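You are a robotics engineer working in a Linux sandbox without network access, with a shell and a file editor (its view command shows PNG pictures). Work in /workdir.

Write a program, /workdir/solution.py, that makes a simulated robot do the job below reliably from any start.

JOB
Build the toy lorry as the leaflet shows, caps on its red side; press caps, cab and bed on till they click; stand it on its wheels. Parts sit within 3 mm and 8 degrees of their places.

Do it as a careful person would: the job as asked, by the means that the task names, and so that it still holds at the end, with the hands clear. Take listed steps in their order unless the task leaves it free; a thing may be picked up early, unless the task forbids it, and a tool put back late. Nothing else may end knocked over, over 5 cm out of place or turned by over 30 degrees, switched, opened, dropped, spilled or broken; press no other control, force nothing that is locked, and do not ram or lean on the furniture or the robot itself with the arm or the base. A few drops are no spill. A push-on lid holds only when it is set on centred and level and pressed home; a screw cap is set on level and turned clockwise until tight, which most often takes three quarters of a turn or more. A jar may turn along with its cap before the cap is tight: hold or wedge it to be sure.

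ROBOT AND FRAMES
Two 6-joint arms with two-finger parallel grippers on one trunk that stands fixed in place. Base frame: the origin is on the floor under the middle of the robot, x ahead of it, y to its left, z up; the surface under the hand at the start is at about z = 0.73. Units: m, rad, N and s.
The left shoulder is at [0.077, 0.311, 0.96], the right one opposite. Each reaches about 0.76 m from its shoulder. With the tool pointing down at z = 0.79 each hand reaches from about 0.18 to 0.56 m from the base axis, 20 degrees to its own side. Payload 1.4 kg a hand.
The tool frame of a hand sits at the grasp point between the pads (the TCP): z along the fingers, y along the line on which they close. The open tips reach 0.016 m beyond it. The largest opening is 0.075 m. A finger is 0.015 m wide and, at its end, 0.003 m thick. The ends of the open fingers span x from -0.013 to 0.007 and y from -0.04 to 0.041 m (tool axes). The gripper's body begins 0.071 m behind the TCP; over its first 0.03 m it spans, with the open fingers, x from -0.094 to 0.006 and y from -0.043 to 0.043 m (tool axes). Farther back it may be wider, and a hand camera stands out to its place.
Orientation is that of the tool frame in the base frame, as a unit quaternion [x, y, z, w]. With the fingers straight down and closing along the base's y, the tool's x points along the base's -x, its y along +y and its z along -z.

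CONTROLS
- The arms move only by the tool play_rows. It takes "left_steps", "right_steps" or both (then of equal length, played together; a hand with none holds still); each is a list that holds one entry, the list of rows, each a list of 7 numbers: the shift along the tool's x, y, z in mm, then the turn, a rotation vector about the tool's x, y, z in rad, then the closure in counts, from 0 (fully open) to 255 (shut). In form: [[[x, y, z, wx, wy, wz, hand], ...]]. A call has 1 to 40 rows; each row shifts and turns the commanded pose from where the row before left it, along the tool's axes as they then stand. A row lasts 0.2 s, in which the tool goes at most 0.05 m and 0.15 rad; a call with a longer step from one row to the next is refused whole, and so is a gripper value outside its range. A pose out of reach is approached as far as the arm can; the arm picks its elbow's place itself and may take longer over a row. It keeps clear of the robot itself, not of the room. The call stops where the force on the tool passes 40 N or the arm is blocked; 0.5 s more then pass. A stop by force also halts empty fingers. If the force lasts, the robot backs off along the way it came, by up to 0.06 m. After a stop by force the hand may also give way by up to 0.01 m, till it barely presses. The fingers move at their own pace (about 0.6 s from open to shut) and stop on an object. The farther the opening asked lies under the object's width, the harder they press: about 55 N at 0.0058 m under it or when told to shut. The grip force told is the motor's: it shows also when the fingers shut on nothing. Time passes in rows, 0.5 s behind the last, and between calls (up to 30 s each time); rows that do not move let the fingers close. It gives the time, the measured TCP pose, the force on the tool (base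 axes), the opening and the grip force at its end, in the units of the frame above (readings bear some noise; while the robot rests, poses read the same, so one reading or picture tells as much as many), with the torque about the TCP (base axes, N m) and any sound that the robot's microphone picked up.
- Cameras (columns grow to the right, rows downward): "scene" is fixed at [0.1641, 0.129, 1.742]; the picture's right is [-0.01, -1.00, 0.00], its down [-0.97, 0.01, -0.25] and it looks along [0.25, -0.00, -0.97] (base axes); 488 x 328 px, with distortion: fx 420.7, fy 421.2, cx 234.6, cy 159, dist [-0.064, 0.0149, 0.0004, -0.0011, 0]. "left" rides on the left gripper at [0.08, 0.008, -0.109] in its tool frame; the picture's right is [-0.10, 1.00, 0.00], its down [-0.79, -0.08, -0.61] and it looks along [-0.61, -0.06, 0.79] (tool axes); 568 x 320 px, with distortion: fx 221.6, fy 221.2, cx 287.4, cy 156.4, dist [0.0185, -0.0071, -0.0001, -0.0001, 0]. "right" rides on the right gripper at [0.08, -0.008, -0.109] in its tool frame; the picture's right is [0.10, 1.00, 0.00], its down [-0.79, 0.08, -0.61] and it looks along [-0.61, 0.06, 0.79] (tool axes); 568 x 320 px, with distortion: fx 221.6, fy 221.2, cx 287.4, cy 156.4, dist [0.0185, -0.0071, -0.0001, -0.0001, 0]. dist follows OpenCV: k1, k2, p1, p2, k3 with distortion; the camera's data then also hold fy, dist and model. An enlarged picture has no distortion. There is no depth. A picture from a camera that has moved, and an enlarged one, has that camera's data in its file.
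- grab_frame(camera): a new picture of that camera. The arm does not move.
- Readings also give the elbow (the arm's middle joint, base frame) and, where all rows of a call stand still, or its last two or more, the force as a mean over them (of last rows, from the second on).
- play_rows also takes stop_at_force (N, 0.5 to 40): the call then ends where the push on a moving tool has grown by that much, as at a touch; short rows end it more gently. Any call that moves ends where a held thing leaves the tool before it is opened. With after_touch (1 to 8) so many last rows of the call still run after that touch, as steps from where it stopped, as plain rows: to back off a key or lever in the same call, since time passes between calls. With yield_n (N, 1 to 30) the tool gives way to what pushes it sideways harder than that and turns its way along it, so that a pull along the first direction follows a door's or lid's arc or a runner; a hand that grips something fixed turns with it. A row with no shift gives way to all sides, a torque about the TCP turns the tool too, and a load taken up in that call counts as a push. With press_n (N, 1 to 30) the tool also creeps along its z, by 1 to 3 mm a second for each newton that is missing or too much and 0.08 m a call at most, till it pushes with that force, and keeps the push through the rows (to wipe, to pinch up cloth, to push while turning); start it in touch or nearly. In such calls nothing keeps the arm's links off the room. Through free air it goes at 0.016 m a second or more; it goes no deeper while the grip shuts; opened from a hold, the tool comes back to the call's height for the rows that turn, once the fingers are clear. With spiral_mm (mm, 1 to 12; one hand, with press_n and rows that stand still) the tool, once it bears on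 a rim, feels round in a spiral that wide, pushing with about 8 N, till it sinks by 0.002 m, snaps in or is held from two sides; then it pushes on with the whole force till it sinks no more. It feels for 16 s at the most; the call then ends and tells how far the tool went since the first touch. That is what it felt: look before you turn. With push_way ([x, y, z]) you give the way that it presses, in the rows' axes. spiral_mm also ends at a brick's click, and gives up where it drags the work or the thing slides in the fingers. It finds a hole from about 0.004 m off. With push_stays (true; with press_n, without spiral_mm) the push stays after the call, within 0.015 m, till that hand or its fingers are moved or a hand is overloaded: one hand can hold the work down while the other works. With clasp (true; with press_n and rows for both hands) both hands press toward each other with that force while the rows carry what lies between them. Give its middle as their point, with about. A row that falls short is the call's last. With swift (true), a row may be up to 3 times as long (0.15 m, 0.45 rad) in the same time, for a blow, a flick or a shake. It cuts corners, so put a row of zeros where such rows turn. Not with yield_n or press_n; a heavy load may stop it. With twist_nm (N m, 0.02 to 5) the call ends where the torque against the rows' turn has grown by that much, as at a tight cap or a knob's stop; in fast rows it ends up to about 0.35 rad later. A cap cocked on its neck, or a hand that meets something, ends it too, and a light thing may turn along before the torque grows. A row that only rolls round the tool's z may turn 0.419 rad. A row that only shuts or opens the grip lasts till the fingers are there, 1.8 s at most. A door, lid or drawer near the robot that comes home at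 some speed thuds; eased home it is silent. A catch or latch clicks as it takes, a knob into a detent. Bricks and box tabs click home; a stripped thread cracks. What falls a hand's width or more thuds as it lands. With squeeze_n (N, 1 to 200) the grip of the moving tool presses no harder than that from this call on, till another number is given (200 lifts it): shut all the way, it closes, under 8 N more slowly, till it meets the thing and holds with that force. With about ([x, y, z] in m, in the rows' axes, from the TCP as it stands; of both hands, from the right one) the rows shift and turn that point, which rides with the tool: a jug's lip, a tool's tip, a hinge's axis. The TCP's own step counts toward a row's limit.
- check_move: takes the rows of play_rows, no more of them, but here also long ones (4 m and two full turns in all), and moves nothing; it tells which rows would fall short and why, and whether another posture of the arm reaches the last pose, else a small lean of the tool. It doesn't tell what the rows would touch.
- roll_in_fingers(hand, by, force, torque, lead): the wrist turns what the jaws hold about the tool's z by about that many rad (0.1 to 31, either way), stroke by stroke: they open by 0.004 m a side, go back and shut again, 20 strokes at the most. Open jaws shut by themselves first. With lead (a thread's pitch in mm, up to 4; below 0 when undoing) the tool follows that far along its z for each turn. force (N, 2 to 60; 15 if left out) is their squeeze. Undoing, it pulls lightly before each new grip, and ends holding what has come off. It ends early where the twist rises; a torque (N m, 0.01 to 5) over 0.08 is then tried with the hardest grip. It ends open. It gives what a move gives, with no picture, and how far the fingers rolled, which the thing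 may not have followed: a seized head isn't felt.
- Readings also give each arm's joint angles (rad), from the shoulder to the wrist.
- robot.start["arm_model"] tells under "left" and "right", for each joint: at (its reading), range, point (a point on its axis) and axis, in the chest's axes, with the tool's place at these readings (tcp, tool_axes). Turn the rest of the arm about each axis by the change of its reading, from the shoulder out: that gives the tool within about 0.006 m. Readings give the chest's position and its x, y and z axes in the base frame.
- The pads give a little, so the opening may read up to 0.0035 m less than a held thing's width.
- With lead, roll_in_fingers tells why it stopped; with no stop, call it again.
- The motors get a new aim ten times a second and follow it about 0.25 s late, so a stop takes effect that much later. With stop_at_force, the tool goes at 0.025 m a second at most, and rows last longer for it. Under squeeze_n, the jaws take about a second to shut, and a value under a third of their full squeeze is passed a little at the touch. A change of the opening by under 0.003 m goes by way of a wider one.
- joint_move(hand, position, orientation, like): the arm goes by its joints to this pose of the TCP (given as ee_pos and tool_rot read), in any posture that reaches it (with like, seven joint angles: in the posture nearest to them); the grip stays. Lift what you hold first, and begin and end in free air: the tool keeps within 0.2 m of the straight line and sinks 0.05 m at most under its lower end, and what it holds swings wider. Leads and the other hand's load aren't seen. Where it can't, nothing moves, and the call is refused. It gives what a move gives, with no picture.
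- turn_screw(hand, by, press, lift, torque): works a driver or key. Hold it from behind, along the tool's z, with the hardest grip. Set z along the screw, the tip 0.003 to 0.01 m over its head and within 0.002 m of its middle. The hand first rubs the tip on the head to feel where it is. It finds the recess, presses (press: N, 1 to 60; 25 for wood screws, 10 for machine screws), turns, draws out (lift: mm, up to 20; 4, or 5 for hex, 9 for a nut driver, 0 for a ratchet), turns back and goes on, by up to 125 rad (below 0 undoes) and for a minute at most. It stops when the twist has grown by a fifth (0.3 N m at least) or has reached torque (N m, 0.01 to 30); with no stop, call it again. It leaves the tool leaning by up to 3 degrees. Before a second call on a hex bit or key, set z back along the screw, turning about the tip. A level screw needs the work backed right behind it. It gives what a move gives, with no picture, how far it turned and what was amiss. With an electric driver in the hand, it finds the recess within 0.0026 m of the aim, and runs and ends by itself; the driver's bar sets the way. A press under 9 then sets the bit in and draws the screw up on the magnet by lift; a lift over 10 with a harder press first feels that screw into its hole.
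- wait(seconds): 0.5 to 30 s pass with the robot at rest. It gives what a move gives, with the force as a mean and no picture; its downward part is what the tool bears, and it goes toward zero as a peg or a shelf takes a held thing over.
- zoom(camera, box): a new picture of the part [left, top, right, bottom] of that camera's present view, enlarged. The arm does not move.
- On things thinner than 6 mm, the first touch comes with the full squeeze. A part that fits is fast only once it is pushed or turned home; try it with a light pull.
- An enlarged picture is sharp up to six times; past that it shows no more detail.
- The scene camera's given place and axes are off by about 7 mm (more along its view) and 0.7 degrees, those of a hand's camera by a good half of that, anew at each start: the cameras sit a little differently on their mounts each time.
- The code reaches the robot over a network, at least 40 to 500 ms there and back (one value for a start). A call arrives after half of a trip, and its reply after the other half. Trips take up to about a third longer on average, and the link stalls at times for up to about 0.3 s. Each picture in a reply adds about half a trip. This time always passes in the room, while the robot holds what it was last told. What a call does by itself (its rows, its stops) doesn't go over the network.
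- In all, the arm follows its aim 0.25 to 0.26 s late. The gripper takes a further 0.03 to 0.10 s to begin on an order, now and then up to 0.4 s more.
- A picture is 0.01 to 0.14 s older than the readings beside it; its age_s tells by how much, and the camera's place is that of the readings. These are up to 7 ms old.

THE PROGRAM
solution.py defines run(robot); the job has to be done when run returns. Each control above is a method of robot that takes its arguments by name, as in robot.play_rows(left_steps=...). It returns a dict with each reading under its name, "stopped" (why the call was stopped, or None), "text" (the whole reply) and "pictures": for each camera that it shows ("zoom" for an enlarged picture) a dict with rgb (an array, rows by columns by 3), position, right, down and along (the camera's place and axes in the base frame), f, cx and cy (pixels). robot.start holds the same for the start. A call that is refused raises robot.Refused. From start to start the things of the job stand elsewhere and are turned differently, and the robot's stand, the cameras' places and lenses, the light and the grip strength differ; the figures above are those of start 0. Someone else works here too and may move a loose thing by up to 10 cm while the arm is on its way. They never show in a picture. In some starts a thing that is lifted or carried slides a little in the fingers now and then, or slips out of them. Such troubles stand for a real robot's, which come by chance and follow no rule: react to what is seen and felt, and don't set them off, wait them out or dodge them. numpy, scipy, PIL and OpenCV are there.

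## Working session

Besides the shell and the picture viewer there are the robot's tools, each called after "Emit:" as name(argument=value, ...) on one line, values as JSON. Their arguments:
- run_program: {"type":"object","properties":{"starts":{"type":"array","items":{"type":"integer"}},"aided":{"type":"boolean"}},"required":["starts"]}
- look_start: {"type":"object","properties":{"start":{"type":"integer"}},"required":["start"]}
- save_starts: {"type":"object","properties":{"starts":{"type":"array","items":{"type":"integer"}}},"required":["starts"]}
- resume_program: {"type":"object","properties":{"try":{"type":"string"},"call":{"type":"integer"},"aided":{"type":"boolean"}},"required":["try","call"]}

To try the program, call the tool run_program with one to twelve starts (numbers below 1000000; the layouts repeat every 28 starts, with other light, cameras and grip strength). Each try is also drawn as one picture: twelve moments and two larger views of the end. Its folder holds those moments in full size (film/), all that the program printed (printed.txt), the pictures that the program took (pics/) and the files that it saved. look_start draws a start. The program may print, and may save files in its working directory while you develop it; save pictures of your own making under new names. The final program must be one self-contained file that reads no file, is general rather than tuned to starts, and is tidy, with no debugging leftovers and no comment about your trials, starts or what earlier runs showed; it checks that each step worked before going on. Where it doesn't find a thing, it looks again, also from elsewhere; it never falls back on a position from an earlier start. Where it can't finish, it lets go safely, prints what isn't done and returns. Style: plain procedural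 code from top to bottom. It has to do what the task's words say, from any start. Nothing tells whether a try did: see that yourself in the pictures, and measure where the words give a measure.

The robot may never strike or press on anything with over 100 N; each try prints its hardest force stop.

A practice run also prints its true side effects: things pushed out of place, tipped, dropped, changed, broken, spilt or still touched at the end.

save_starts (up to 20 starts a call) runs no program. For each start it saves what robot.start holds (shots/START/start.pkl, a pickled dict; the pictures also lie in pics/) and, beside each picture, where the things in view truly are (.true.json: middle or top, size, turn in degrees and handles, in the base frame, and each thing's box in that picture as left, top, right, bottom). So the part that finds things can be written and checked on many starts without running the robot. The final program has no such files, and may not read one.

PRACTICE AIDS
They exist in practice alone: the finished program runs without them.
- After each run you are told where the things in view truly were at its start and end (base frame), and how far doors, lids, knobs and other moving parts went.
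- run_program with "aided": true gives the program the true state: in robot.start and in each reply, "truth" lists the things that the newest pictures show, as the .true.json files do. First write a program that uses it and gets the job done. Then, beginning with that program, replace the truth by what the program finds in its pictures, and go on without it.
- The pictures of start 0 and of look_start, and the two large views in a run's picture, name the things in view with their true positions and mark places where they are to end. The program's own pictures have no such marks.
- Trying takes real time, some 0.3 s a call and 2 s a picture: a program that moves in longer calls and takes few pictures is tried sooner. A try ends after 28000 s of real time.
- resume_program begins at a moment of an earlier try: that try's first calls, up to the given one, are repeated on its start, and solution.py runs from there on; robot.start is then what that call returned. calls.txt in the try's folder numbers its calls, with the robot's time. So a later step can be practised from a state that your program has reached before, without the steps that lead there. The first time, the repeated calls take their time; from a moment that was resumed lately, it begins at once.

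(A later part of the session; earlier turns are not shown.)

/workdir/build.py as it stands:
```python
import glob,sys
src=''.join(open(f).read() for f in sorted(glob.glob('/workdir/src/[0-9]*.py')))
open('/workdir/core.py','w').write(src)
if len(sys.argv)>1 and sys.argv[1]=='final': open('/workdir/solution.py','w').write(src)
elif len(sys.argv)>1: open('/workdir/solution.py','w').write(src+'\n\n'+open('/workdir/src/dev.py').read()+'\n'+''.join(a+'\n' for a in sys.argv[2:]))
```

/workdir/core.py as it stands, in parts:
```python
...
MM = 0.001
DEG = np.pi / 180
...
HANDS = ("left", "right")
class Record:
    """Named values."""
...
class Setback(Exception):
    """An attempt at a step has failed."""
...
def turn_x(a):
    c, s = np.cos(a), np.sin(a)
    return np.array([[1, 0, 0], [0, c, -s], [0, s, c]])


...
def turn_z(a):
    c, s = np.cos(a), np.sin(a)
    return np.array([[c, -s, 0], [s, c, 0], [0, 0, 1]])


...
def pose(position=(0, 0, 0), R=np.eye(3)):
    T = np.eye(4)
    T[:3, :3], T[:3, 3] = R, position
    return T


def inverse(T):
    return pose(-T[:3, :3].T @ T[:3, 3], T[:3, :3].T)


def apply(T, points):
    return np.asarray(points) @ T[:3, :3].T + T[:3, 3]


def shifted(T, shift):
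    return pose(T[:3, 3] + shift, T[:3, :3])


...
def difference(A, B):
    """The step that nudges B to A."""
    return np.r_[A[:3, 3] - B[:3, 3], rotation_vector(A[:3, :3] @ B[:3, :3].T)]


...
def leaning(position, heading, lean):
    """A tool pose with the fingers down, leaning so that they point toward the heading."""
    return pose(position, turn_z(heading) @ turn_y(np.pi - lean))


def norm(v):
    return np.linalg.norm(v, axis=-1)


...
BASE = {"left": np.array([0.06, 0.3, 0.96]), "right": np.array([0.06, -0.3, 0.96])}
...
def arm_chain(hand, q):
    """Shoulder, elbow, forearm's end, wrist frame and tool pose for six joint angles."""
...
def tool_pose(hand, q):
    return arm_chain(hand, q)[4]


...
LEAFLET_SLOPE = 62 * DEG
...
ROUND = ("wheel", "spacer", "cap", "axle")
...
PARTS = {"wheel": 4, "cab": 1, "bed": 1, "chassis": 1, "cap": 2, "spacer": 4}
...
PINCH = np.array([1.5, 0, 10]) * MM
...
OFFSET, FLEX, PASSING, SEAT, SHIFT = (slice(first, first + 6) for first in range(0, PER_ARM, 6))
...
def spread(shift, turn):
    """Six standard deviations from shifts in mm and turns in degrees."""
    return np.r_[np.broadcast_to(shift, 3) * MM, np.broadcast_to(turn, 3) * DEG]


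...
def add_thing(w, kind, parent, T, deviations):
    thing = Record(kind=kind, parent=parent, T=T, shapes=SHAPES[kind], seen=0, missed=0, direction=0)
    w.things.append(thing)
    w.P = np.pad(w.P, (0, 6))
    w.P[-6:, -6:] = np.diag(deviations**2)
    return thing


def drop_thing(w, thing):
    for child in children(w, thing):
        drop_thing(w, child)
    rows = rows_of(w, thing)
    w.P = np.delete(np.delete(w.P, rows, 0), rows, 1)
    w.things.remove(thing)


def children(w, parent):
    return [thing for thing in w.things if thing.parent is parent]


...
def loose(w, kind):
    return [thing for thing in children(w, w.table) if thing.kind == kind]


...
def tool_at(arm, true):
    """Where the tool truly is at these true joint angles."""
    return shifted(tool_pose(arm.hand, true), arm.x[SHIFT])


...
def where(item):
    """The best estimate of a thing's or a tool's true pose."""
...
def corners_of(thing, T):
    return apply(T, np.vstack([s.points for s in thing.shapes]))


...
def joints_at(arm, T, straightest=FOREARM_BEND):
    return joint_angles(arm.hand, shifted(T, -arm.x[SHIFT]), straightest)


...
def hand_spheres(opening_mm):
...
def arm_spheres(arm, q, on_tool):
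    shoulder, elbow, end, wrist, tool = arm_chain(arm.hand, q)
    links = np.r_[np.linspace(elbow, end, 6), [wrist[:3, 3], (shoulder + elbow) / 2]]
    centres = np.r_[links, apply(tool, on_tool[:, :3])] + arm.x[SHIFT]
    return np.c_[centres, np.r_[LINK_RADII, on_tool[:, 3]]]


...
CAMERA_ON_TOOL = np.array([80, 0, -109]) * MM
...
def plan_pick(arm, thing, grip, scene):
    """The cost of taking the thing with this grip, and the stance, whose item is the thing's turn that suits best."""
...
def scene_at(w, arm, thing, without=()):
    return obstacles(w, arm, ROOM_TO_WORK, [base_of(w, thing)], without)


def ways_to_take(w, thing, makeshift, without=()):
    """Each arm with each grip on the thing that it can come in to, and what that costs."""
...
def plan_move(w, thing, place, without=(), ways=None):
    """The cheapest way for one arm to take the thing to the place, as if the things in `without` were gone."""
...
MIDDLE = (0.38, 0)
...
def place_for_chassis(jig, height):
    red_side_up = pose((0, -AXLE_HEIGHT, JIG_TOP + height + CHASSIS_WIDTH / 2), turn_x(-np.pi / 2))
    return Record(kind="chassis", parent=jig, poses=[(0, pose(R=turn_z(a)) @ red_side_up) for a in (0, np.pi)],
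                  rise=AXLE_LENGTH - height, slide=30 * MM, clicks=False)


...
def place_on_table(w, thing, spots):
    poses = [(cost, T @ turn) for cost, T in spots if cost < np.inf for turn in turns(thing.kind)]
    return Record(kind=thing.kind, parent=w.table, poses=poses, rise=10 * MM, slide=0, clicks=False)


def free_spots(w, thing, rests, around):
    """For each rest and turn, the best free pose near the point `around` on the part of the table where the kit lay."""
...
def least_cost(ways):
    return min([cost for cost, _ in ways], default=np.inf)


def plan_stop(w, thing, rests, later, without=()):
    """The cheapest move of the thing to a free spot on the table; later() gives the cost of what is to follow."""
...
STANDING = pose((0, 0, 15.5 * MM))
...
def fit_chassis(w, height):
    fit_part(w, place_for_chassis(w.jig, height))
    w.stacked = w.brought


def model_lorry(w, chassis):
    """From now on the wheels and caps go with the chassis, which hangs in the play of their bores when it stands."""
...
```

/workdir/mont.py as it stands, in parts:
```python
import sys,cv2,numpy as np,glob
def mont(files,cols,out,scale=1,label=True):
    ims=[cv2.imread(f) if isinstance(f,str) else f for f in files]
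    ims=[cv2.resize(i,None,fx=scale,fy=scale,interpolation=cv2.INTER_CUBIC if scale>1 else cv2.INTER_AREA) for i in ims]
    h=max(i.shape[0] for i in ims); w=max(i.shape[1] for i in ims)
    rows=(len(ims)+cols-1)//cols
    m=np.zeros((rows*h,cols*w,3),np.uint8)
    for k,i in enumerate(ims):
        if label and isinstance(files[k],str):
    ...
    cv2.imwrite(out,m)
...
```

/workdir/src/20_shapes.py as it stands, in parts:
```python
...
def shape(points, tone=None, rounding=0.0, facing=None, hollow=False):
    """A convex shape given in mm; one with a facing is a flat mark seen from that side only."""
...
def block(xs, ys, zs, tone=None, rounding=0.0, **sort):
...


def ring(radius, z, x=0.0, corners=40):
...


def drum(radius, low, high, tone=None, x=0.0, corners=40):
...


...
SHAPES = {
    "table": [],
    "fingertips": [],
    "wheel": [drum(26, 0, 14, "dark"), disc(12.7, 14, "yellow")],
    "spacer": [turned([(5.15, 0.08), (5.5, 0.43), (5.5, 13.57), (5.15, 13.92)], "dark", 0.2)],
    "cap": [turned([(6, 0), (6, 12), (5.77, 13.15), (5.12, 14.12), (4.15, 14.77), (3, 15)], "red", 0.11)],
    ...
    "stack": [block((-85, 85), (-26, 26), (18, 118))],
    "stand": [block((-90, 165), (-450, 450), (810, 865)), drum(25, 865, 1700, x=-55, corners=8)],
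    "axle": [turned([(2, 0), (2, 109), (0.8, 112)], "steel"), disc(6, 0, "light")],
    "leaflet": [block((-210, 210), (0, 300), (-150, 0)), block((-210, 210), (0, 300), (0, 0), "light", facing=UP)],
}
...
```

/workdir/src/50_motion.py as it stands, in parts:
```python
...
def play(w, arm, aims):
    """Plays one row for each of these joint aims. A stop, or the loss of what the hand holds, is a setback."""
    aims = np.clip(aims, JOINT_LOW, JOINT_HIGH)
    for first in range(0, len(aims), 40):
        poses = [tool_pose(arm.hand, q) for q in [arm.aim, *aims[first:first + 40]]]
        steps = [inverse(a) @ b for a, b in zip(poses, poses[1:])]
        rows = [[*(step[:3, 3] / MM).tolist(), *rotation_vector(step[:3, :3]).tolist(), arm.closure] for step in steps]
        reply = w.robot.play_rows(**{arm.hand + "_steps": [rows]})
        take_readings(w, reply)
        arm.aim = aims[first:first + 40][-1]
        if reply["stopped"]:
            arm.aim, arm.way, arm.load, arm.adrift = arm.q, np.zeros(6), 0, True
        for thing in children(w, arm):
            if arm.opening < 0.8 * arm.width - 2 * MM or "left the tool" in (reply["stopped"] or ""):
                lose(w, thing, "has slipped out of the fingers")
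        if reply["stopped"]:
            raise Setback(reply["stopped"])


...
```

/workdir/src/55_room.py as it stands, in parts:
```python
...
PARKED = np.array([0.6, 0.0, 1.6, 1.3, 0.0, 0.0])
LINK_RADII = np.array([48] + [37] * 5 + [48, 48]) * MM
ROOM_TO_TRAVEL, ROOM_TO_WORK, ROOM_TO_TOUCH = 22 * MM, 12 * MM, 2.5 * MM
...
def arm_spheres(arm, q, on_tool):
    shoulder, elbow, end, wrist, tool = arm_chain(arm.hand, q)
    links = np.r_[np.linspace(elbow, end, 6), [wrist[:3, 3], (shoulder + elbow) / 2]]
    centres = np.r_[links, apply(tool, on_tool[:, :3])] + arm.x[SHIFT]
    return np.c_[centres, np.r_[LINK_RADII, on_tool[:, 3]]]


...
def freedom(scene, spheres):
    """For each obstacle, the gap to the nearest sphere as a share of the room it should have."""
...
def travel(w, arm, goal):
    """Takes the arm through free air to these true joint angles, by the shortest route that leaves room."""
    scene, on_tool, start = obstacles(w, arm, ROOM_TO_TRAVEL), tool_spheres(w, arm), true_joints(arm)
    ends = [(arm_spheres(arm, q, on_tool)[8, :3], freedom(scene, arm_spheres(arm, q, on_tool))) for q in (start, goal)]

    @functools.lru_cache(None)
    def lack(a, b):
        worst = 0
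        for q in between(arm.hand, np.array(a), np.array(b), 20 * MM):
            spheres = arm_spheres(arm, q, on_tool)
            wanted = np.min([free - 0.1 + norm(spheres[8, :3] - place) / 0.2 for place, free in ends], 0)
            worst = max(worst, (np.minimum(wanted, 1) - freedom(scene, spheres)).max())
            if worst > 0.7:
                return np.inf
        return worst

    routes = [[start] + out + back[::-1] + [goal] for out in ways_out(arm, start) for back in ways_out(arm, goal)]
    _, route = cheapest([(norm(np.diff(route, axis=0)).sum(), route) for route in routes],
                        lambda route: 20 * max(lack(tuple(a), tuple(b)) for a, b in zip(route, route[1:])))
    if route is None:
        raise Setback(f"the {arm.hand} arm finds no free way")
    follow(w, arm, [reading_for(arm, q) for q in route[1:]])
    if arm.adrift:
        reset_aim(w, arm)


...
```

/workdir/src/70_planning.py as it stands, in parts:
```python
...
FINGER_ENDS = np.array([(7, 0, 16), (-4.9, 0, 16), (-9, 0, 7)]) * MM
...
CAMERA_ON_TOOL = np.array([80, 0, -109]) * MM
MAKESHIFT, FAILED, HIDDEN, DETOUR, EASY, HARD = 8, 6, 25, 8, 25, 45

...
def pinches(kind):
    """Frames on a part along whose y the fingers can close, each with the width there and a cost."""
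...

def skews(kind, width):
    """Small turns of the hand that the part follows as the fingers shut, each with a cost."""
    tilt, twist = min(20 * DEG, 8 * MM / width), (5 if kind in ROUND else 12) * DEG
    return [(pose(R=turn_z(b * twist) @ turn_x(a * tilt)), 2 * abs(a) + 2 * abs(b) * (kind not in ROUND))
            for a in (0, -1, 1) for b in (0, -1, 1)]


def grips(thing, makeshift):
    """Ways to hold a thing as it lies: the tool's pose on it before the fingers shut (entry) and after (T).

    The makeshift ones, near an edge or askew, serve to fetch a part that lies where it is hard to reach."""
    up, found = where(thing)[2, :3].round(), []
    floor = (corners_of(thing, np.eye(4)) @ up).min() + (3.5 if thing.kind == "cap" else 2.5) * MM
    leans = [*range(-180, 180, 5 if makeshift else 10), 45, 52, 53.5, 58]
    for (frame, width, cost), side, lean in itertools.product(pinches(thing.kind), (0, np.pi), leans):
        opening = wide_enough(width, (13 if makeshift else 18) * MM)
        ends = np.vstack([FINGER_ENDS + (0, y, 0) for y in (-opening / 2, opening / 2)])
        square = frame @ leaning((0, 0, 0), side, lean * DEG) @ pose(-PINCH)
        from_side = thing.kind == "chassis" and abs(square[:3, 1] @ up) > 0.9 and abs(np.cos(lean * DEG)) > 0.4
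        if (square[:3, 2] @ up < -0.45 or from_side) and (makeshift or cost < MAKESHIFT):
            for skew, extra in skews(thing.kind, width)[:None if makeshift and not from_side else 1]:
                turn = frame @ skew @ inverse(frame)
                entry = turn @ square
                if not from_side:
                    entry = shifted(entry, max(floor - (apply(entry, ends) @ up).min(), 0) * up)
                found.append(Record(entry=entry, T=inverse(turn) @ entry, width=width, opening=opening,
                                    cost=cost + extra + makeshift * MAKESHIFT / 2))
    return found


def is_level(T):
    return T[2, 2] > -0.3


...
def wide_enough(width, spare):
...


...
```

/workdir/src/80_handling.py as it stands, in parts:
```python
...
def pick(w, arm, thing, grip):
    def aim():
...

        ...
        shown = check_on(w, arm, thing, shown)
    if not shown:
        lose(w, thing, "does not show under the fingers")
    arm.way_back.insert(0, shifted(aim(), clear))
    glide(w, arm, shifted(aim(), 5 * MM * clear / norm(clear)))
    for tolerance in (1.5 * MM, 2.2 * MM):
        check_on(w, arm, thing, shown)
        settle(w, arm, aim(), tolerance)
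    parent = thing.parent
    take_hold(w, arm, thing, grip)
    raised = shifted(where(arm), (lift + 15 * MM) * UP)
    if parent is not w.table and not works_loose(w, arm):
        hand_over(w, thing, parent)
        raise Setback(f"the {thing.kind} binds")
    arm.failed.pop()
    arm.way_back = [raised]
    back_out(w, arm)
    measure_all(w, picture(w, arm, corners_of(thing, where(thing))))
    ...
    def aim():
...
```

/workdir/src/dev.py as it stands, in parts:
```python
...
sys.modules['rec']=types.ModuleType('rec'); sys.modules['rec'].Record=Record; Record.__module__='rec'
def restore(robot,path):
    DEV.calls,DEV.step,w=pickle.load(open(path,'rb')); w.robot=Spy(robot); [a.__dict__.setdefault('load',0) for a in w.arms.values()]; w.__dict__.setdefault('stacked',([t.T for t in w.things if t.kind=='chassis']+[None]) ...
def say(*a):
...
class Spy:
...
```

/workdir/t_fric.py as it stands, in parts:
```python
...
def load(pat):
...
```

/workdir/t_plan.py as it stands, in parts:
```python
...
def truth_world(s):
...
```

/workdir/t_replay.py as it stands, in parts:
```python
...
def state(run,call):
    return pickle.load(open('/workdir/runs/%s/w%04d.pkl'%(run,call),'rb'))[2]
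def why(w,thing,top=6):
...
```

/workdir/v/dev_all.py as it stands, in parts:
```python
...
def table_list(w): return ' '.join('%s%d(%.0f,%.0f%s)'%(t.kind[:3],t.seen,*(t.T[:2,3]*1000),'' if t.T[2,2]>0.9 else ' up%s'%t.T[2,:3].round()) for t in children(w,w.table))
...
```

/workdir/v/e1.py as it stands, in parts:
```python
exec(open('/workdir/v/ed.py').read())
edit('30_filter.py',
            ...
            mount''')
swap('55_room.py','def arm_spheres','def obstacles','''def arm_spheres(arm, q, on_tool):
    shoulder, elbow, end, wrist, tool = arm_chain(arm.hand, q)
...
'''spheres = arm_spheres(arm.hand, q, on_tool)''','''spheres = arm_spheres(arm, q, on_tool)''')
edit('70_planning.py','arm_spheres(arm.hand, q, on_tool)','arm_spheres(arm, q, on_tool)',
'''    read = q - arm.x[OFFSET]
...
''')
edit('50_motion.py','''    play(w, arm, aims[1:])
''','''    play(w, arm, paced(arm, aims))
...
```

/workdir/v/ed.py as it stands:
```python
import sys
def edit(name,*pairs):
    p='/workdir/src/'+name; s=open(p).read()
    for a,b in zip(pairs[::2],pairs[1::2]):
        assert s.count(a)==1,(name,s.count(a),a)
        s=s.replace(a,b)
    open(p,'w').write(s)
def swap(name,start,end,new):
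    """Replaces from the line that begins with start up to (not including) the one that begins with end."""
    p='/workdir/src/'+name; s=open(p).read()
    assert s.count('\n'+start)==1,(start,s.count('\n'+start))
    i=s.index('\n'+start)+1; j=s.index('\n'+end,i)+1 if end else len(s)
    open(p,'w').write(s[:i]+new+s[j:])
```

```bash
cd /workdir && cat > v/a_body2.py <<'EOF'
import sys,pickle,re; sys.path.insert(0,'/workdir')
from core import *
np.set_printoptions(precision=0,suppress=True,linewidth=200)
R=pickle.load(open('/workdir/v/body_R.pkl','rb'))
arm=Record(hand='left',x=np.zeros(27)); on=hand_spheres(75)
for g,i,bad,short,q,gs in sorted(R,key=lambda r:-r[0]):
    if bad and g>12:
        T=tool_pose('left',q); sp=arm_spheres(arm,q,on)
        d=[(norm(sp[8:,:2]-BASE[h][:2])-sp[8:,3]).min()/MM for h in HANDS]
        print('%3.0f %3d short %3.0f'%(g,i,short),q/DEG,T[:3,3]/MM,'to bases %.0f %.0f'%tuple(d),'cam',apply(T,CAMERA_ON_TOOL)/MM)
EOF
python3 v/a_body2.py
```

```text
 67  23 short  28 [  1. -30. 145.  46.  25.  -2.] [229. 233. 912.] to bases 35 517 cam [120. 273. 980.]
 65  11 short  59 [-15. -43. 152.  45. -29. -19.] [226. 326. 908.] to bases 20 553 cam [106. 280. 949.]
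 64   8 short  31 [ 23. -60. 153.  46.  -6.  15.] [199. 391. 933.] to bases 21 612 cam [ 75. 348. 966.]
 63  11 short  27 [  0. -16. 149.  38.  68.  10.] [209. 149. 944.] to bases 51 441 cam [126. 255. 959.]
 60   8 short  54 [-48. -57. 148.  59. -31.  -9.] [199. 266. 948.] to bases -12 483 cam [ 74. 303. 982.]
 53  11 short  20 [ 13. -77. 154.  56.  -5. -49.] [205. 313. 948.] to bases 23 494 cam [112. 221. 980.]
 53   8 short  49 [-20. -23. 144.  66. -51. -44.] [195. 366. 933.] to bases 28 544 cam [102. 273. 965.]
 53 154 short  92 [-59. -23. 148.  68. -62. -58.] [215. 294. 937.] to bases 17 469 cam [ 83. 266. 938.]
 52 110 short  25 [-23. -58. 164.  30. -34.  20.] [247. 336. 913.] to bases 44 542 cam [114. 350. 938.]
 52  11 short  62 [ 60. -58. 149.  59.  34.  10.] [191. 356. 946.] to bases -10 568 cam [ 75. 296. 978.]
 50 155 short  54 [ -7. -58. 159.  28. -15. -14.] [268. 307. 927.] to bases 47 554 cam [136. 277. 930.]
 50  74 short   6 [-66. -69. 164.  64. -63.  15.] [213. 332. 949.] to bases 14 515 cam [ 94. 385. 985.]
 49 154 short  49 [-95. -41. 162.  25. -68.   0.] [202. 159. 948.] to bases 36 365 cam [110. 257. 937.]
 49 155 short  66 [-13. -50. 160.  28.  45.   2.] [195. 150. 929.] to bases 37 429 cam [105. 251. 932.]
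 48 155 short  84 [ 79. -70. 157.  51.  48.  36.] [189. 398. 945.] to bases 20 620 cam [ 65. 348. 931.]
 48 154 short  53 [-72. -35. 148.  57. -57. -58.] [213. 218. 936.] to bases 60 448 cam [ 78. 217. 931.]
 48  10 short  36 [  5. -54. 152.  63. -23.  93.] [180. 415. 941.] to bases 53 586 cam [ 139.  444. 1066.]
 48 116 short  11 [ 57. -35. 164.  15.  59. -32.] [269. 339. 932.] to bases 60 569 cam [150. 287. 968.]
 46 110 short  80 [-18.   2. 147.  54. -71. -32.] [216. 406. 922.] to bases 33 558 cam [119. 315. 943.]
 44  10 short  65 [-67. -63. 152.  74. -23.  79.] [187. 266. 939.] to bases 20 463 cam [ 195.  326. 1059.]
 44   8 short  32 [ 11. -74. 153.  60.  -9.  46.] [172. 380. 945.] to bases 22 572 cam [ 48. 396. 995.]
 43   8 short  14 [ 16. -58. 148.  68.  20. 106.] [204. 324. 940.] to bases 42 534 cam [ 166.  427. 1019.]
 43   8 short  24 [-21. -54. 150.  55. -22.  11.] [203. 319. 928.] to bases 18 533 cam [ 82. 338. 985.]
 43  11 short  17 [  9. -46. 143.  68. -15. -63.] [180. 325. 929.] to bases 56 497 cam [ 139.  220. 1003.]
 43   8 short  16 [ 15. -77. 155.  65.  40.  66.] [189. 257. 935.] to bases 13 485 cam [110. 366. 945.]
 42 154 short  35 [-39. -15. 154.  28. -62.  -8.] [266. 319. 902.] to bases 46 493 cam [135. 293. 926.]
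 41 154 short  97 [-33. -81. 161.  48. -25. -16.] [215. 271. 929.] to bases -1 522 cam [ 80. 279. 923.]
 41  11 short  95 [104. -49. 158.  56.  65.  28.] [178. 410. 942.] to bases -3 582 cam [ 85. 312. 935.]
 40  98 short  38 [-19.   3. 145.  61. -66. -16.] [208. 405. 935.] to bases 33 554 cam [120. 320. 993.]
 39   8 short  54 [-67. -38. 147.  73. -46. -62.] [175. 261. 930.] to bases 42 475 cam [ 44. 246. 957.]
 39  11 short  19 [ -8. -59. 156.  47.  24. -21.] [188. 197. 928.] to bases 39 471 cam [ 66. 233. 972.]
 38   8 short  62 [-29. -39. 153.  61. -54. -14.] [187. 378. 937.] to bases 4 538 cam [ 68. 329. 979.]
 36   8 short  19 [ 44. -72. 155.  58.  15.  81.] [173. 407. 939.] to bases 30 590 cam [ 55. 439. 996.]
 35 121 short  36 [ 77. -79. 163.  82.  57. -35.] [210. 266. 949.] to bases -8 473 cam [ 126.  195. 1028.]
 35  10 short  49 [-65. -42. 151.  75. -31.  28.] [172. 305. 932.] to bases 30 490 cam [ 123.  353. 1049.]
 34   8 short  24 [-91. -37. 153.  40. -51.   6.] [189. 159. 938.] to bases 31 363 cam [111. 264. 974.]
 34  50 short  82 [ -3. -44. 157.  42.  -4.   2.] [209. 305. 875.] to bases 2 555 cam [ 91. 307. 940.]
 34 115 short  51 [  15.  -46.  158.   70.   43. -100.] [176. 181. 940.] to bases 31 459 cam [ 191.  202. 1073.]
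 33  11 short  49 [ -3. -37. 148.  53. -15. -15.] [198. 327. 901.] to bases 10 556 cam [ 94. 283. 975.]
 32  11 short   9 [ 36. -46. 147.  52.  -3. -26.] [191. 382. 920.] to bases 41 557 cam [125. 283. 985.]
 32 155 short  84 [-36. -74. 165.  29.  11.   0.] [201. 160. 931.] to bases 35 436 cam [105. 254. 915.]
 32 155 short 102 [ 21. -79. 165.  41.  18.  -5.] [229. 305. 914.] to bases 8 558 cam [ 96. 283. 914.]
 31 154 short  74 [ 42. -75. 158.  69.  60.  66.] [198. 256. 939.] to bases 9 508 cam [ 93. 338. 915.]
 30 115 short  83 [-30. -65. 160.  71. -36.  79.] [184. 381. 929.] to bases 18 551 cam [ 143.  405. 1055.]
 30  20 short 116 [-108.   -8.  153.   76.  -67.  -66.] [178. 215. 934.] to bases -9 400 cam [ 68. 294. 936.]
 29  92 short  20 [ 46. -68. 167.  39.  33. -27.] [232. 323. 908.] to bases 41 527 cam [122. 251. 940.]
 29 154 short  54 [-10. -45. 156.  47. -60. -52.] [209. 402. 931.] to bases 57 560 cam [142. 285. 913.]
 28   8 short  68 [-23. -39. 153.  60. -50. -13.] [181. 381. 928.] to bases -1 548 cam [ 67. 325. 975.]
 27   8 short  57 [ 14. -73. 152.  73.  19.  93.] [172. 313. 926.] to bases 6 514 cam [115. 414. 995.]
 26 154 short  88 [-59. -64. 164.  43. -68. -19.] [234. 299. 944.] to bases 13 506 cam [102. 304. 914.]
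 25 155 short  28 [ -1. -56. 165.  16.  39.   4.] [255. 196. 929.] to bases 57 490 cam [143. 270. 910.]
 25 116 short  17 [ 15.   2. 145.  36.   4.  -9.] [216. 322. 815.] to bases 61 580 cam [147. 299. 929.]
 24   8 short  18 [-10. -66. 154.  60.   6.  27.] [177. 282. 912.] to bases 23 500 cam [ 70. 348. 962.]
 23  80 short  40 [ 74. -40. 165.  12.  30. -10.] [201. 467. 885.] to bases 55 630 cam [125. 358. 905.]
 23 116 short  71 [ 55.  -9. 150.  43.  58.  17.] [241. 326. 898.] to bases 31 607 cam [113. 325. 942.]
 22  11 short  24 [ 47. -59. 164.  62.  52. -27.] [194. 234. 924.] to bases 25 492 cam [  86.  211. 1001.]
 22 116 short  48 [ 39. -15. 161.  28.  65. -11.] [242. 249. 903.] to bases 35 554 cam [118. 268. 955.]
 21  11 short  46 [ 54. -54. 157.  42.  13.  26.] [171. 421. 898.] to bases 34 633 cam [ 56. 361. 937.]
 19 110 short  55 [-43.   1. 159.  37. -78.  -0.] [237. 357. 924.] to bases 29 498 cam [113. 327. 967.]
 18  11 short  10 [  3. -42. 150.  54. -14. -36.] [197. 323. 899.] to bases 51 519 cam [110. 246. 968.]
 18  11 short  28 [ 43. -54. 156.  54.  20. -44.] [207. 318. 909.] to bases 59 520 cam [142. 238. 997.]
 17 154 short  82 [-92. -52. 161.  37. -71. -43.] [203. 174. 949.] to bases 56 412 cam [ 84. 218. 904.]
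 17 155 short  83 [  7. -23. 157.  39.  55.  36.] [197. 196. 884.] to bases 28 475 cam [115. 302. 900.]
 16 115 short  75 [-16. -78. 166.  59. -27. 110.] [215. 373. 923.] to bases 21 555 cam [ 171.  404. 1047.]
 15 110 short  67 [-83. -21. 167.  37. -81. -10.] [229. 259. 931.] to bases 19 452 cam [111. 324. 940.]
 14  37 short  50 [ 53. -65. 163.  58.  35. -45.] [204. 290. 907.] to bases 33 500 cam [131. 220. 997.]
 14 116 short 108 [ 11. -19. 163.  34.  74.  13.] [175. 161. 916.] to bases 19 446 cam [ 78. 255. 926.]
 14 154 short  63 [  3. -52. 166.  18. -45. -12.] [230. 420. 911.] to bases 46 600 cam [133. 327. 898.]
 13 155 short 118 [ 43. -24. 163.  54.  78.  48.] [211. 228. 926.] to bases 8 514 cam [ 86. 273. 902.]
 13 154 short 124 [ -9. -51. 168.  38. -60. -17.] [177. 420. 901.] to bases 3 577 cam [ 78. 329. 898.]
```

```bash
cd /workdir && grep -h "out of reach" runs/0{2,3}*/texts.txt | sed 's/.*(row [0-9]*: //; s/short by.*//' | sort | uniq -c; grep -c "out of reach" runs/0{2,3}*/texts.txt | grep -v ":0"; grep -h "out of reach" runs/0{2,3}*/texts.txt | grep -v body | head -30;  grep -h -B4 "robot's body" runs/026_start1/texts.txt | head -30
```

```text
      3 joint 4 at its end (1 is at the shoulder); 
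     11 the arm would meet the robot's body; 
runs/021_start1/texts.txt:1
runs/022_start1/texts.txt:6
runs/026_start1/texts.txt:3
runs/031_start24/texts.txt:4
left hand out of reach, approached as far as the arm can: row 12 (row 12: joint 4 at its end (1 is at the shoulder); short by 0.014 m and 0.087 rad)
left hand out of reach, approached as far as the arm can: row 13 (row 13: joint 4 at its end (1 is at the shoulder); short by 0.003 m and 0.07 rad)
left hand out of reach, approached as far as the arm can: row 25 (row 25: joint 4 at its end (1 is at the shoulder); short by 0.013 m and 0.052 rad)
left_width: 0.029
left_grip_force: 0.0
left_joint angles: [-0.323, 0.325, 0.0, 2.395, 0.796, 1.593, -0.098]
left_elbow: [0.1589, 0.3333, 1.2101]
left hand out of reach, approached as far as the arm can: row 7 (row 7: the arm would meet the robot's body; short by 0.004 m and 0.017 rad)
--
left_width: 0.029
left_grip_force: 0.1
left_joint angles: [-0.335, 0.304, 0.0, 2.382, 0.824, 1.597, -0.122]
left_elbow: [0.1541, 0.3329, 1.212]
left hand out of reach, approached as far as the arm can: row 7 (row 7: the arm would meet the robot's body; short by 0.004 m and 0.017 rad)
--
left_width: 0.0391
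left_grip_force: 0.0
left_joint angles: [-0.319, 0.339, 0.0, 2.4, 0.791, 1.599, -0.12]
left_elbow: [0.1619, 0.3342, 1.2089]
left hand out of reach, approached as far as the arm can: row 3 (row 3: the arm would meet the robot's body; short by 0.006 m and 0.0 rad)
```

```bash
cd /workdir && cat > v/e2.py <<'EOF'
exec(open('/workdir/v/ed.py').read())
edit('55_room.py','''LINK_RADII = np.array([48] + [37] * 5 + [48, 48]) * MM''','''LINK_RADII = np.array([48, 37, 37, 37, 42, 49, 50]) * MM''',
'''    links = np.r_[np.linspace(elbow, end, 6), [wrist[:3, 3], (shoulder + elbow) / 2]]
    centres = np.r_[links, apply(tool, on_tool[:, :3])] + arm.x[SHIFT]
''','''    centres = np.r_[np.linspace(elbow, end, 6), [wrist[:3, 3]], apply(tool, on_tool[:, :3])] + arm.x[SHIFT]
''','''    shoulder, elbow, end, wrist, tool = arm_chain(arm.hand, q)''','''    _, elbow, end, wrist, tool = arm_chain(arm.hand, q)''',
'''[(arm_spheres(arm, q, on_tool)[8, :3], freedom''','''[(tool_at(arm, q)[:3, 3], freedom''',
'''            spheres = arm_spheres(arm, q, on_tool)
            wanted = np.min([free - 0.1 + norm(spheres[8, :3] - place) / 0.2 for place, free in ends], 0)
            worst = max(worst, (np.minimum(wanted, 1) - freedom(scene, spheres)).max())
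''','''            tool = tool_at(arm, q)[:3, 3]
            wanted = np.min([free - 0.1 + norm(tool - place) / 0.2 for place, free in ends], 0)
            worst = max(worst, (np.minimum(wanted, 1) - freedom(scene, arm_spheres(arm, q, on_tool))).max())
''')
edit('20_shapes.py','''    "stand": [block((-90, 165), (-450, 450), (810, 865)), drum(25, 865, 1700, x=-55, corners=8)],
''','''    "stand": [block((-90, 165), (-450, 450), (810, 865)), drum(25, 865, 1700, x=-55, corners=8)]
             + [shape(np.r_[ring(58, 865, 60, 8), ring(58, 1010, 60, 8)] + (0, y, 0)) for y in (-300, 300)],
''')
edit('50_motion.py','''        if reply["stopped"]:
            arm.aim, arm.way''','''        arm.adrift |= "out of reach" in reply["text"]
        if reply["stopped"]:
            arm.aim, arm.way''')
edit('80_handling.py','''    parent = thing.parent
    take_hold''','''    if norm(difference(aim(), where(arm))[:3]) > 7 * MM:
        arm.failed += 3 * [stance.T]
        raise Setback(f"the hand does not get to the {thing.kind}")
    parent = thing.parent
    take_hold''')
edit('dev.py','''w.robot=Spy(robot); [a.__dict__''','''upgrade(w); w.robot=Spy(robot); [a.__dict__''',
'''def restore(''','''def upgrade(w):
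    if len(w.arms['left'].x)==24:
        ix=np.r_[0:24,27:51,54:len(w.P)+6]; P=np.zeros((len(w.P)+6,)*2); P[np.ix_(ix,ix)]=w.P; w.P=P
        for k,a in enumerate(w.arms.values()): a.x=np.r_[a.x,0,0,0]; a.rows=27*k+np.arange(27)
    for t in w.things:
        if t.kind=='stand': t.shapes=SHAPES['stand']
    return w
def restore(''')
EOF
python3 v/e2.py; python3 build.py dev; sed -i "s/    return pickle.load(open('\/workdir\/runs\/%s\/w%04d.pkl'%(run,call),'rb'))\[2\]/    return upgrade(pickle.load(open('\/workdir\/runs\/%s\/w%04d.pkl'%(run,call),'rb'))[2])/" t_replay.py; grep -n "STEP\|MOVE\|SETBACK" runs/031_start24/log.txt | tail -22; ls runs/031_start24/w*.pkl | tail -3
```

```text
211: 353   490 STEP 11 fit_on_axle cap 0 0.1015 cpu 93
212: 353   490 MOVE cost 1.9 ('cap', 'axle') cpu 1
233: 387   532 STEP 12 fit_on_axle cap 1 0.1015 cpu 98
234: 387   532 MOVE cost 1.5 ('cap', 'axle') cpu 1
253: 417   567 STEP 13 stand_lorry cpu 104
255: 418   567 MOVE cost 23.4 ('chassis', 'table') cpu 4
265: 438   612 SETBACK the fingers missed the chassis
267: 441   624 MOVE cost 28.0 ('chassis', 'table') cpu 5
277: 461   666 SETBACK the fingers missed the chassis
279: 464   677 MOVE cost 31.8 ('chassis', 'table') cpu 5
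289: 484   720 SETBACK the fingers missed the chassis
291: 487   731 MOVE cost 37.2 ('chassis', 'table') cpu 4
301: 507   772 SETBACK the fingers missed the chassis
303: 510   783 MOVE cost 41.0 ('chassis', 'table') cpu 4
313: 530   825 SETBACK the fingers missed the chassis
315: 533   837 MOVE cost 46.4 ('chassis', 'table') cpu 8
325: 553   881 SETBACK the fingers missed the chassis
327: 556   892 MOVE cost 49.9 ('chassis', 'table') cpu 8
337: 576   938 SETBACK the fingers missed the chassis
339: 579   950 MOVE cost 55.5 ('chassis', 'table') cpu 9
349: 599   996 SETBACK the fingers missed the chassis
350: 599   996 STEP 14 clear_hands cpu 170
runs/031_start24/w0387.pkl
runs/031_start24/w0417.pkl
runs/031_start24/w0599.pkl
```

```bash
cd /workdir && cat > v/a24.py <<'EOF'
exec(open('/workdir/t_replay.py').read())
w=state('031_start24',417)
for a in w.arms.values(): a.failed=[]
ch=[t for t in w.things if t.kind=='chassis'][0]
model_lorry(w,ch)
print(where(ch))
ways=ways_to_take(w,ch,False)
for c,(arm,g) in sorted(ways,key=lambda x:x[0])[:14]:
    st=plan_pick(arm,ch,g,scene_at(w,arm,ch))[1]
    m=plan_move(w,ch,place_on_table(w,ch,free_spots(w,ch,[STANDING],MIDDLE)),(),[(c,(arm,g))])
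    print('%.1f %.1f'%(c,m.cost),arm.hand,g.cost,st.T[:3,2]*10,st.T[:3,3]/MM,joints_at(arm,st.T)/DEG)
m=plan_stop(w,ch,[STANDING],lambda:0); print(m.cost,m.arm.hand)
print(table_list(w))
EOF
OMP_NUM_THREADS=1 python3 v/a24.py
```

```text
[[-0.  -0.  -1.   0.5]
 [ 1.  -0.  -0.  -0. ]
 [-0.  -1.   0.   0.8]
 [ 0.   0.   0.   1. ]]
21.1 25.1 left 1.5625 [ 9.8  2.  -0.1] [441.5 -15.8 797.9] [-59.9  74.7  94.5 -78.1 -71.5  89. ]
25.06949850379154 left
cab18(273,-327) bed46(558,-229) jig47(453,-27) lea0(628,3 up[0. 1. 0.])
```

```bash
cd /workdir && cat t_off.py | head -40; python3 - <<'EOF'
import json,glob,numpy as np
for s in range(28):
    try: T=json.load(open('/workdir/shots/%d/pics/000_scene.true.json'%s))['things']
    except Exception: continue
    ax=[t for t in T if t['name']=='steel axle']
    print(s,np.mean([t['centre'] for t in ax],0)[:2].round(3),ax[0]['yaw'],len(T))
EOF
```

```text
from core import *
import core,pickle,sys,json,glob,time
from mont import mont
from t_dim import draw,NAMES
np.set_printoptions(precision=3,suppress=True,linewidth=200)
STARTS=[0,1,2,3,5,6,7,8,10,11,13]
def load(s):
    log=pickle.load(open(glob.glob(f'runs/01[23]_start{s}/log.pkl')[0],'rb'))
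    w=Record(things=[],arms={},P=np.zeros((48,48)))
    for k,h in enumerate(HANDS):
        w.arms[h]=Record(kind='arm',hand=h,x=np.zeros(24),rows=np.arange(24)+24*k,q=PARKED*[OUTWARD[h],1,1,1,1,1],mount=[l for l in log if l['h']==h][0]['mount'],gains=np.ones(3),opening=0.0)
    start_filter(w); w.table=add_thing(w,'table',None,pose((0,0,.73)),spread(0,0)); add_thing(w,'stand',None,np.eye(4),spread(0,0))
    views=[];tips=[]
    for h in HANDS:
        L=[l for l in log if l['h']==h]; arm=w.arms[h]
        mk=lambda l:Record(arm=arm,q=l['q'],rgb=(l['rgb']*arm.gains).astype(np.float32),f=l['f'],centre=l['centre'],opening=l['opening'])
        balance_colours(mk(L[1])); tips.append(mk(L[0])); views+=[mk(l) for l in L[1:]]
    return w,tips,views
def truth(s):
    T={}
    for f in glob.glob(f'shots/{s}/pics/*.true.json'):
        for t in json.load(open(f))['things']: T[tuple(t['centre'])]=t
    return list(T.values())
0 [0.5  0.06] -90.0 15
1 [0.45 0.11] -90.0 14
2 [ 0.55 -0.09] -90.0 15
3 [0.55 0.01] -90.0 15
4 [ 0.55 -0.04] -90.0 15
5 [ 0.5  -0.04] -90.0 14
6 [0.5  0.01] -90.0 15
7 [0.523 0.113] -45.0 16
8 [0.65 0.01] -90.0 15
9 [0.5  0.06] -90.0 15
10 [ 0.55 -0.09] -90.0 15
11 [0.594 0.042] -45.0 14
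12 [ 0.5  -0.04] -90.0 16
13 [ 0.45 -0.09] -90.0 16
15 [0.6  0.11] -90.0 15
20 [ 0.538 -0.099] -135.0 14
21 [ 0.45 -0.09] -90.0 15
22 [ 0.55 -0.09] -90.0 15
23 [0.5  0.06] -90.0 15
24 [ 0.45 -0.04] -90.0 15
25 [0.5  0.01] -90.0 15
26 [ 0.6  -0.04] -90.0 15
27 [0.5  0.11] -90.0 15
```

```bash
cd /workdir && cat > t_lorry.py <<'EOF'
import sys
from t_plan import *
def world(x,y,yaw,seed):
    w=truth_world(24); rng=np.random.default_rng(seed)
    for t in children(w,w.table):
        if t.kind in PARTS: drop_thing(w,t)
    w.jig.T=pose((x,y,0),turn_z(yaw*DEG)); loose(w,'leaflet')[0].T=w.jig.T@pose((0,0.15,0),turn_x(LEAFLET_SLOPE))
    if seed:
        d=rng.multivariate_normal(np.zeros(54),w.P[:54,:54]*0.7)
        for a in w.arms.values(): a.x+=d[a.rows]; a.x[PASSING]=0
    ch=add_thing(w,'chassis',w.jig,place_for_chassis(w.jig,0.028).poses[seed%2][1],spread(0,0)); model_lorry(w,ch)
    return w,ch
if __name__=='__main__':
  for x,yaw in [(0.45,-90),(0.5,-90),(0.55,-90),(0.65,-90),(0.48,-45),(0.6,-45)][int(sys.argv[1])::2]:
    for y in (-0.09,-0.04,0.01,0.06,0.11):
        out=[]
        for seed in range(5):
            w,ch=world(x,y,yaw,seed); ways=ways_to_take(w,ch,False)
            m=plan_move(w,ch,place_on_table(w,ch,free_spots(w,ch,[STANDING],MIDDLE)),(),ways)
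            out.append('%d:%.0f/%.0f%s'%(len(ways),least_cost(ways),m.cost,m.arm.hand[0] if m.arm else '-'))
        print(x,y,yaw,*out,flush=True)
EOF
export OMP_NUM_THREADS=1; (timeout 560 python3 t_lorry.py 0 > v/l0.txt & timeout 560 python3 t_lorry.py 1 > v/l1.txt; wait); cat v/l0.txt v/l1.txt
```

```text
0.45 -0.09 -90 1:21/inf- 1:23/26l 1:21/inf- 1:190/193l 1:21/inf-
0.45 -0.04 -90 1:22/inf- 1:28/32l 1:22/inf- 0:inf/inf- 1:22/inf-
0.45 0.01 -90 1:24/inf- 1:170/174r 0:inf/inf- 0:inf/inf- 1:23/inf-
0.45 0.06 -90 1:20/inf- 1:28/33r 1:21/inf- 0:inf/inf- 0:inf/inf-
0.45 0.11 -90 1:20/inf- 1:23/26r 1:20/inf- 1:182/185r 2:58/inf-
0.55 -0.09 -90 25:18/inf- 29:18/19l 23:18/inf- 9:18/19l 25:18/inf-
0.55 -0.04 -90 19:18/inf- 17:18/19l 14:18/inf- 4:19/20l 17:18/inf-
0.55 0.01 -90 15:17/inf- 13:17/19r 10:18/inf- 1:20/22r 15:17/inf-
0.55 0.06 -90 22:17/inf- 21:17/18r 15:17/inf- 6:18/19r 22:17/inf-
0.55 0.11 -90 25:17/inf- 33:17/18r 25:17/inf- 13:17/18r 22:17/inf-
0.48 -0.09 -45 5:18/inf- 12:18/22l 5:18/inf- 9:18/23l 4:18/inf-
0.48 -0.04 -45 7:18/inf- 11:18/22l 6:18/inf- 1:21/25l 7:18/inf-
0.48 0.01 -45 4:19/inf- 4:19/22l 3:19/inf- 1:22/25l 4:19/inf-
0.48 0.06 -45 2:20/inf- 1:22/24l 0:inf/inf- 0:inf/inf- 1:21/inf-
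0.48 0.11 -45 4:18/inf- 19:18/22r 4:18/inf- 0:inf/inf- 5:18/inf-
0.5 -0.09 -90 14:18/inf- 12:18/20l 12:18/inf- 5:18/20l 15:18/inf-
0.5 -0.04 -90 7:18/inf- 5:18/20l 6:18/inf- 1:21/24l 7:18/inf-
0.5 0.01 -90 4:18/inf- 4:18/20r 2:20/inf- 0:inf/inf- 3:18/inf-
0.5 0.06 -90 10:17/inf- 9:17/19r 6:17/inf- 2:19/21r 9:17/inf-
0.5 0.11 -90 18:17/inf- 17:17/19r 15:17/inf- 7:18/19r 18:17/inf-
0.65 -0.09 -90 49:17/inf- 65:17/18r 42:17/inf- 31:18/19l 40:17/inf-
0.65 -0.04 -90 55:17/inf- 71:17/18r 55:17/inf- 42:18/19l 53:17/inf-
0.65 0.01 -90 56:17/inf- 72:17/18r 56:17/inf- 36:17/18r 56:17/inf-
0.65 0.06 -90 53:17/inf- 69:17/18r 54:17/inf- 39:17/18r 51:17/inf-
0.65 0.11 -90 42:17/inf- 50:17/18r 34:17/inf- 30:17/18r 40:17/inf-
0.6 -0.09 -45 9:18/inf- 16:18/19r 8:18/inf- 9:18/21l 6:18/inf-
0.6 -0.04 -45 17:18/inf- 25:18/19r 13:18/inf- 15:18/20l 14:18/inf-
0.6 0.01 -45 35:17/inf- 50:17/18r 25:17/inf- 15:18/19l 30:17/inf-
0.6 0.06 -45 43:17/inf- 57:17/18r 40:17/inf- 24:18/19l 43:17/inf-
0.6 0.11 -45 44:17/inf- 58:17/18r 43:17/inf- 47:17/19r 44:17/inf-
```

```bash
cd /workdir && cat > v/e3.py <<'EOF'
exec(open('/workdir/v/ed.py').read())
swap('70_planning.py','def skews','def is_level','''def skews(kind, width):
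    """Small turns of the hand that the part follows as the fingers shut, each with a cost."""
    tilt, twist = min(20 * DEG, 8 * MM / width), (5 if kind in ROUND else 12) * DEG
    return [(pose(R=turn_z(b * twist) @ turn_x(a * tilt)), 2 * abs(a) + 2 * abs(b) * (kind not in ROUND))
            for a in (0, -1, 1) for b in (0, -1, 1)]


def grips(thing, makeshift):
    """Ways to hold a thing as it lies: the tool's pose on it before the fingers shut (entry) and after (T).

    The makeshift ones, near an edge or askew, serve to fetch a part that lies where it is hard to reach."""
    up, found = where(thing)[2, :3].round(), []
    floor = (corners_of(thing, np.eye(4)) @ up).min() + (3.5 if thing.kind == "cap" else 2.5) * MM
    leans = [*range(-180, 180, 5 if makeshift or children(w, thing) else 10), 45, 52, 53.5, 58]
    for (frame, width, cost), side, lean in itertools.product(pinches(thing.kind), (0, np.pi), leans):
        opening = wide_enough(width, (13 if makeshift else 18) * MM)
        ends = np.vstack([FINGER_ENDS + (0, y, 0) for y in (-opening / 2, opening / 2)])
        square = frame @ leaning((0, 0, 0), side, lean * DEG) @ pose(-PINCH)
        from_side = thing.kind == "chassis" and abs(square[:3, 1] @ up) > 0.9 and abs(np.cos(lean * DEG)) > 0.4
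        if (square[:3, 2] @ up < -0.45 or from_side) and (makeshift or cost < MAKESHIFT):
            for skew, extra in DIPS if from_side else skews(thing.kind, width)[:None if makeshift else 1]:
                turn = frame @ skew @ inverse(frame)
                entry = turn @ square
                if not from_side:
                    entry = shifted(entry, max(floor - (apply(entry, ends) @ up).min(), 0) * up)
                if entry[:3, 2] @ up < 0.01:
                    found.append(Record(entry=entry, T=inverse(turn) @ entry, width=width, opening=opening,
                                        cost=cost + extra + makeshift * MAKESHIFT / 2))
    return found


'''.replace('makeshift or children(w, thing)','makeshift or abs(up[1]) > 0.9'))
edit('70_planning.py','''MAKESHIFT, FAILED,''','''DIPS = [(pose(R=turn_x(angle * DEG)), angle**2 / 5) for angle in (0, -3.5, 3.5, -7, 7)]
MAKESHIFT, FAILED,''')
EOF
python3 v/e3.py; python3 build.py dev; cat > v/l2.py <<'EOF'
import sys; sys.path.insert(0,'/workdir')
from t_lorry import *
for x,y,yaw in [(0.45,-0.09,-90),(0.45,-0.04,-90),(0.45,0.01,-90),(0.45,0.06,-90),(0.5,0.01,-90),(0.48,0.06,-45)][int(sys.argv[1])::2]:
    out=[]; t0=time.time()
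    for seed in range(1,20,2):
        w,ch=world(x,y,yaw,seed); ways=ways_to_take(w,ch,False)
        m=plan_move(w,ch,place_on_table(w,ch,free_spots(w,ch,[STANDING],MIDDLE)),(),ways)
        out.append('%d:%.0f%s%.0f'%(len(ways),m.cost,m.arm.hand[0] if m.arm else '-',np.arccos(min(1,m.grip.entry[:3,2]@m.grip.T[:3,2]))/DEG if m.arm else 0))
    print(x,y,yaw,*out,'%.0fs'%(time.time()-t0),flush=True)
EOF
export OMP_NUM_THREADS=1; (timeout 560 python3 v/l2.py 0 > v/l0.txt & timeout 560 python3 v/l2.py 1 > v/l1.txt; wait); cat v/l0.txt v/l1.txt
```

```text
0.45 -0.09 -90 42:25l3 31:23l4 29:26l3 36:26l3 33:27l3 31:26l3 40:25l3 30:26l3 42:24l4 30:27l3 6s
0.45 0.01 -90 15:26r3 9:27r3 12:26r3 14:26r3 15:26r3 13:26r3 11:27r3 13:26r3 15:26r3 14:26r3 6s
0.5 0.01 -90 77:20r0 21:24r3 53:21r3 78:20r0 76:20r0 78:20r0 33:22r3 63:21r3 60:21r0 78:20r0 6s
0.45 -0.04 -90 17:26l3 13:24l4 11:27l3 14:27l3 14:27r3 13:27l3 14:25l3 11:27l3 22:25l4 13:27r3 6s
0.45 0.06 -90 15:26r3 19:23r4 27:23r4 15:26r3 20:26r3 13:27r3 20:23r4 24:24r3 25:25r3 17:26r3 6s
0.48 0.06 -45 67:22l3 17:24l3 46:22l0 73:22l0 70:22l0 71:22l0 22:22l3 51:22l0 66:22l3 69:22l0 8s
```

```bash
cd /workdir && cat > v/l3.py <<'EOF'
import sys; sys.path.insert(0,'/workdir')
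from t_lorry import *
for x,y,yaw in [(0.45,-0.09,-90),(0.45,-0.04,-90),(0.45,0.01,-90),(0.45,0.06,-90),(0.5,0.01,-90),(0.48,0.06,-45)][int(sys.argv[1])::2]:
    for seed in range(1,8,1):
        t0=time.time(); w,ch=world(x,y,yaw,seed); drop_thing(w,ch); OUT.clear()
        for a in w.axles:
            add_thing(w,'wheel',a,pose(),spread(0,0)); add_thing(w,'spacer',a,pose((0,0,0.014)),spread(0,0))
        add_thing(w,'chassis',w.table,pose((0.3,0.15,0),turn_z(seed*1.3)),spread(0,0)).__dict__.update(direction=99,seen=9)
        w.brought,w.heard=None,''
        try: fit_chassis(w,0.028)
        except Setback as e: OUT.append(str(e))
        print(x,y,yaw,seed,*OUT,'%.0fs'%(time.time()-t0),flush=True)
EOF
export OMP_NUM_THREADS=1; (timeout 570 python3 v/l3.py 0 > v/l0.txt & timeout 570 python3 v/l3.py 1 > v/l1.txt; wait); cat v/l0.txt v/l1.txt
```

```text
0.45 -0.09 -90 1 cha:L22/l10 0s
0.45 -0.09 -90 2 cha:L22/l10 0s
0.45 -0.09 -90 3 cha:L22/l0 0s
0.45 -0.09 -90 4 cha>T(0.38,0.23):L33/l10 cha:L22/l10 13s
0.45 -0.09 -90 5 cha>T(0.38,0.23):L33/l10 cha:L22/l10 13s
0.45 -0.09 -90 6 cha:L22/l10 0s
0.45 -0.09 -90 7 cha:L24/l10 0s
0.45 0.01 -90 1 cha:L24/l10 0s
0.45 0.01 -90 2 cha:L25/l10 0s
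0.45 0.01 -90 3 no hand can bring a chassis to its place 8s
0.45 0.01 -90 4 cha:R27/l10 10s
0.45 0.01 -90 5 cha>T(0.38,0.23):L34/l10 cha:L23/l10 10s
0.45 0.01 -90 6 cha:L26/l10 11s
0.45 0.01 -90 7 cha:L23/l10 0s
0.5 0.01 -90 1 cha:L22/l10 0s
0.5 0.01 -90 2 cha:L22/l10 0s
0.5 0.01 -90 3 cha:L26/l10 11s
0.5 0.01 -90 4 cha:R25/l10 0s
0.5 0.01 -90 5 cha>T(0.38,-0.22):R31/l10 cha:R21/l10 12s
0.5 0.01 -90 6 cha:L22/l10 0s
0.5 0.01 -90 7 cha:R20/l0 0s
0.45 -0.04 -90 1 cha:L22/l10 0s
0.45 -0.04 -90 2 cha:L22/l10 0s
0.45 -0.04 -90 3 no hand can bring a chassis to its place 9s
0.45 -0.04 -90 4 cha>T(0.38,0.23):L32/l10 cha:L22/l10 11s
0.45 -0.04 -90 5 cha>T(0.38,0.23):L32/l10 cha:L22/l10 11s
0.45 -0.04 -90 6 cha:L22/l10 0s
0.45 -0.04 -90 7 cha:L22/l10 0s
0.45 0.06 -90 1 cha>T(0.38,-0.22):R31/l20 cha:R21/l10 12s
0.45 0.06 -90 2 cha:R24/l10 0s
0.45 0.06 -90 3 cha>T(0.38,-0.22):R34/l20 cha:R24/l0 10s
0.45 0.06 -90 4 cha>T(0.38,-0.22):R34/l20 cha:R25/l0 11s
0.45 0.06 -90 5 cha>T(0.38,-0.22):R31/l10 cha:R22/l10 11s
0.45 0.06 -90 6 cha>T(0.38,-0.22):R31/l20 cha:R22/l10 12s
0.45 0.06 -90 7 cha:R23/l10 0s
0.48 0.06 -45 1 cha:L23/l30 1s
0.48 0.06 -45 2 cha:L26/l30 14s
0.48 0.06 -45 3 cha>T(0.38,-0.22):R38/l20 cha:R29/l40 17s
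0.48 0.06 -45 4 cha:R28/l30 15s
0.48 0.06 -45 5 cha>T(0.38,-0.02):R33/l10 cha:L22/l30 11s
0.48 0.06 -45 6 cha:R26/l45 14s
0.48 0.06 -45 7 cha>T(0.38,-0.02):L33/l10 cha:L22/l30 16s
```

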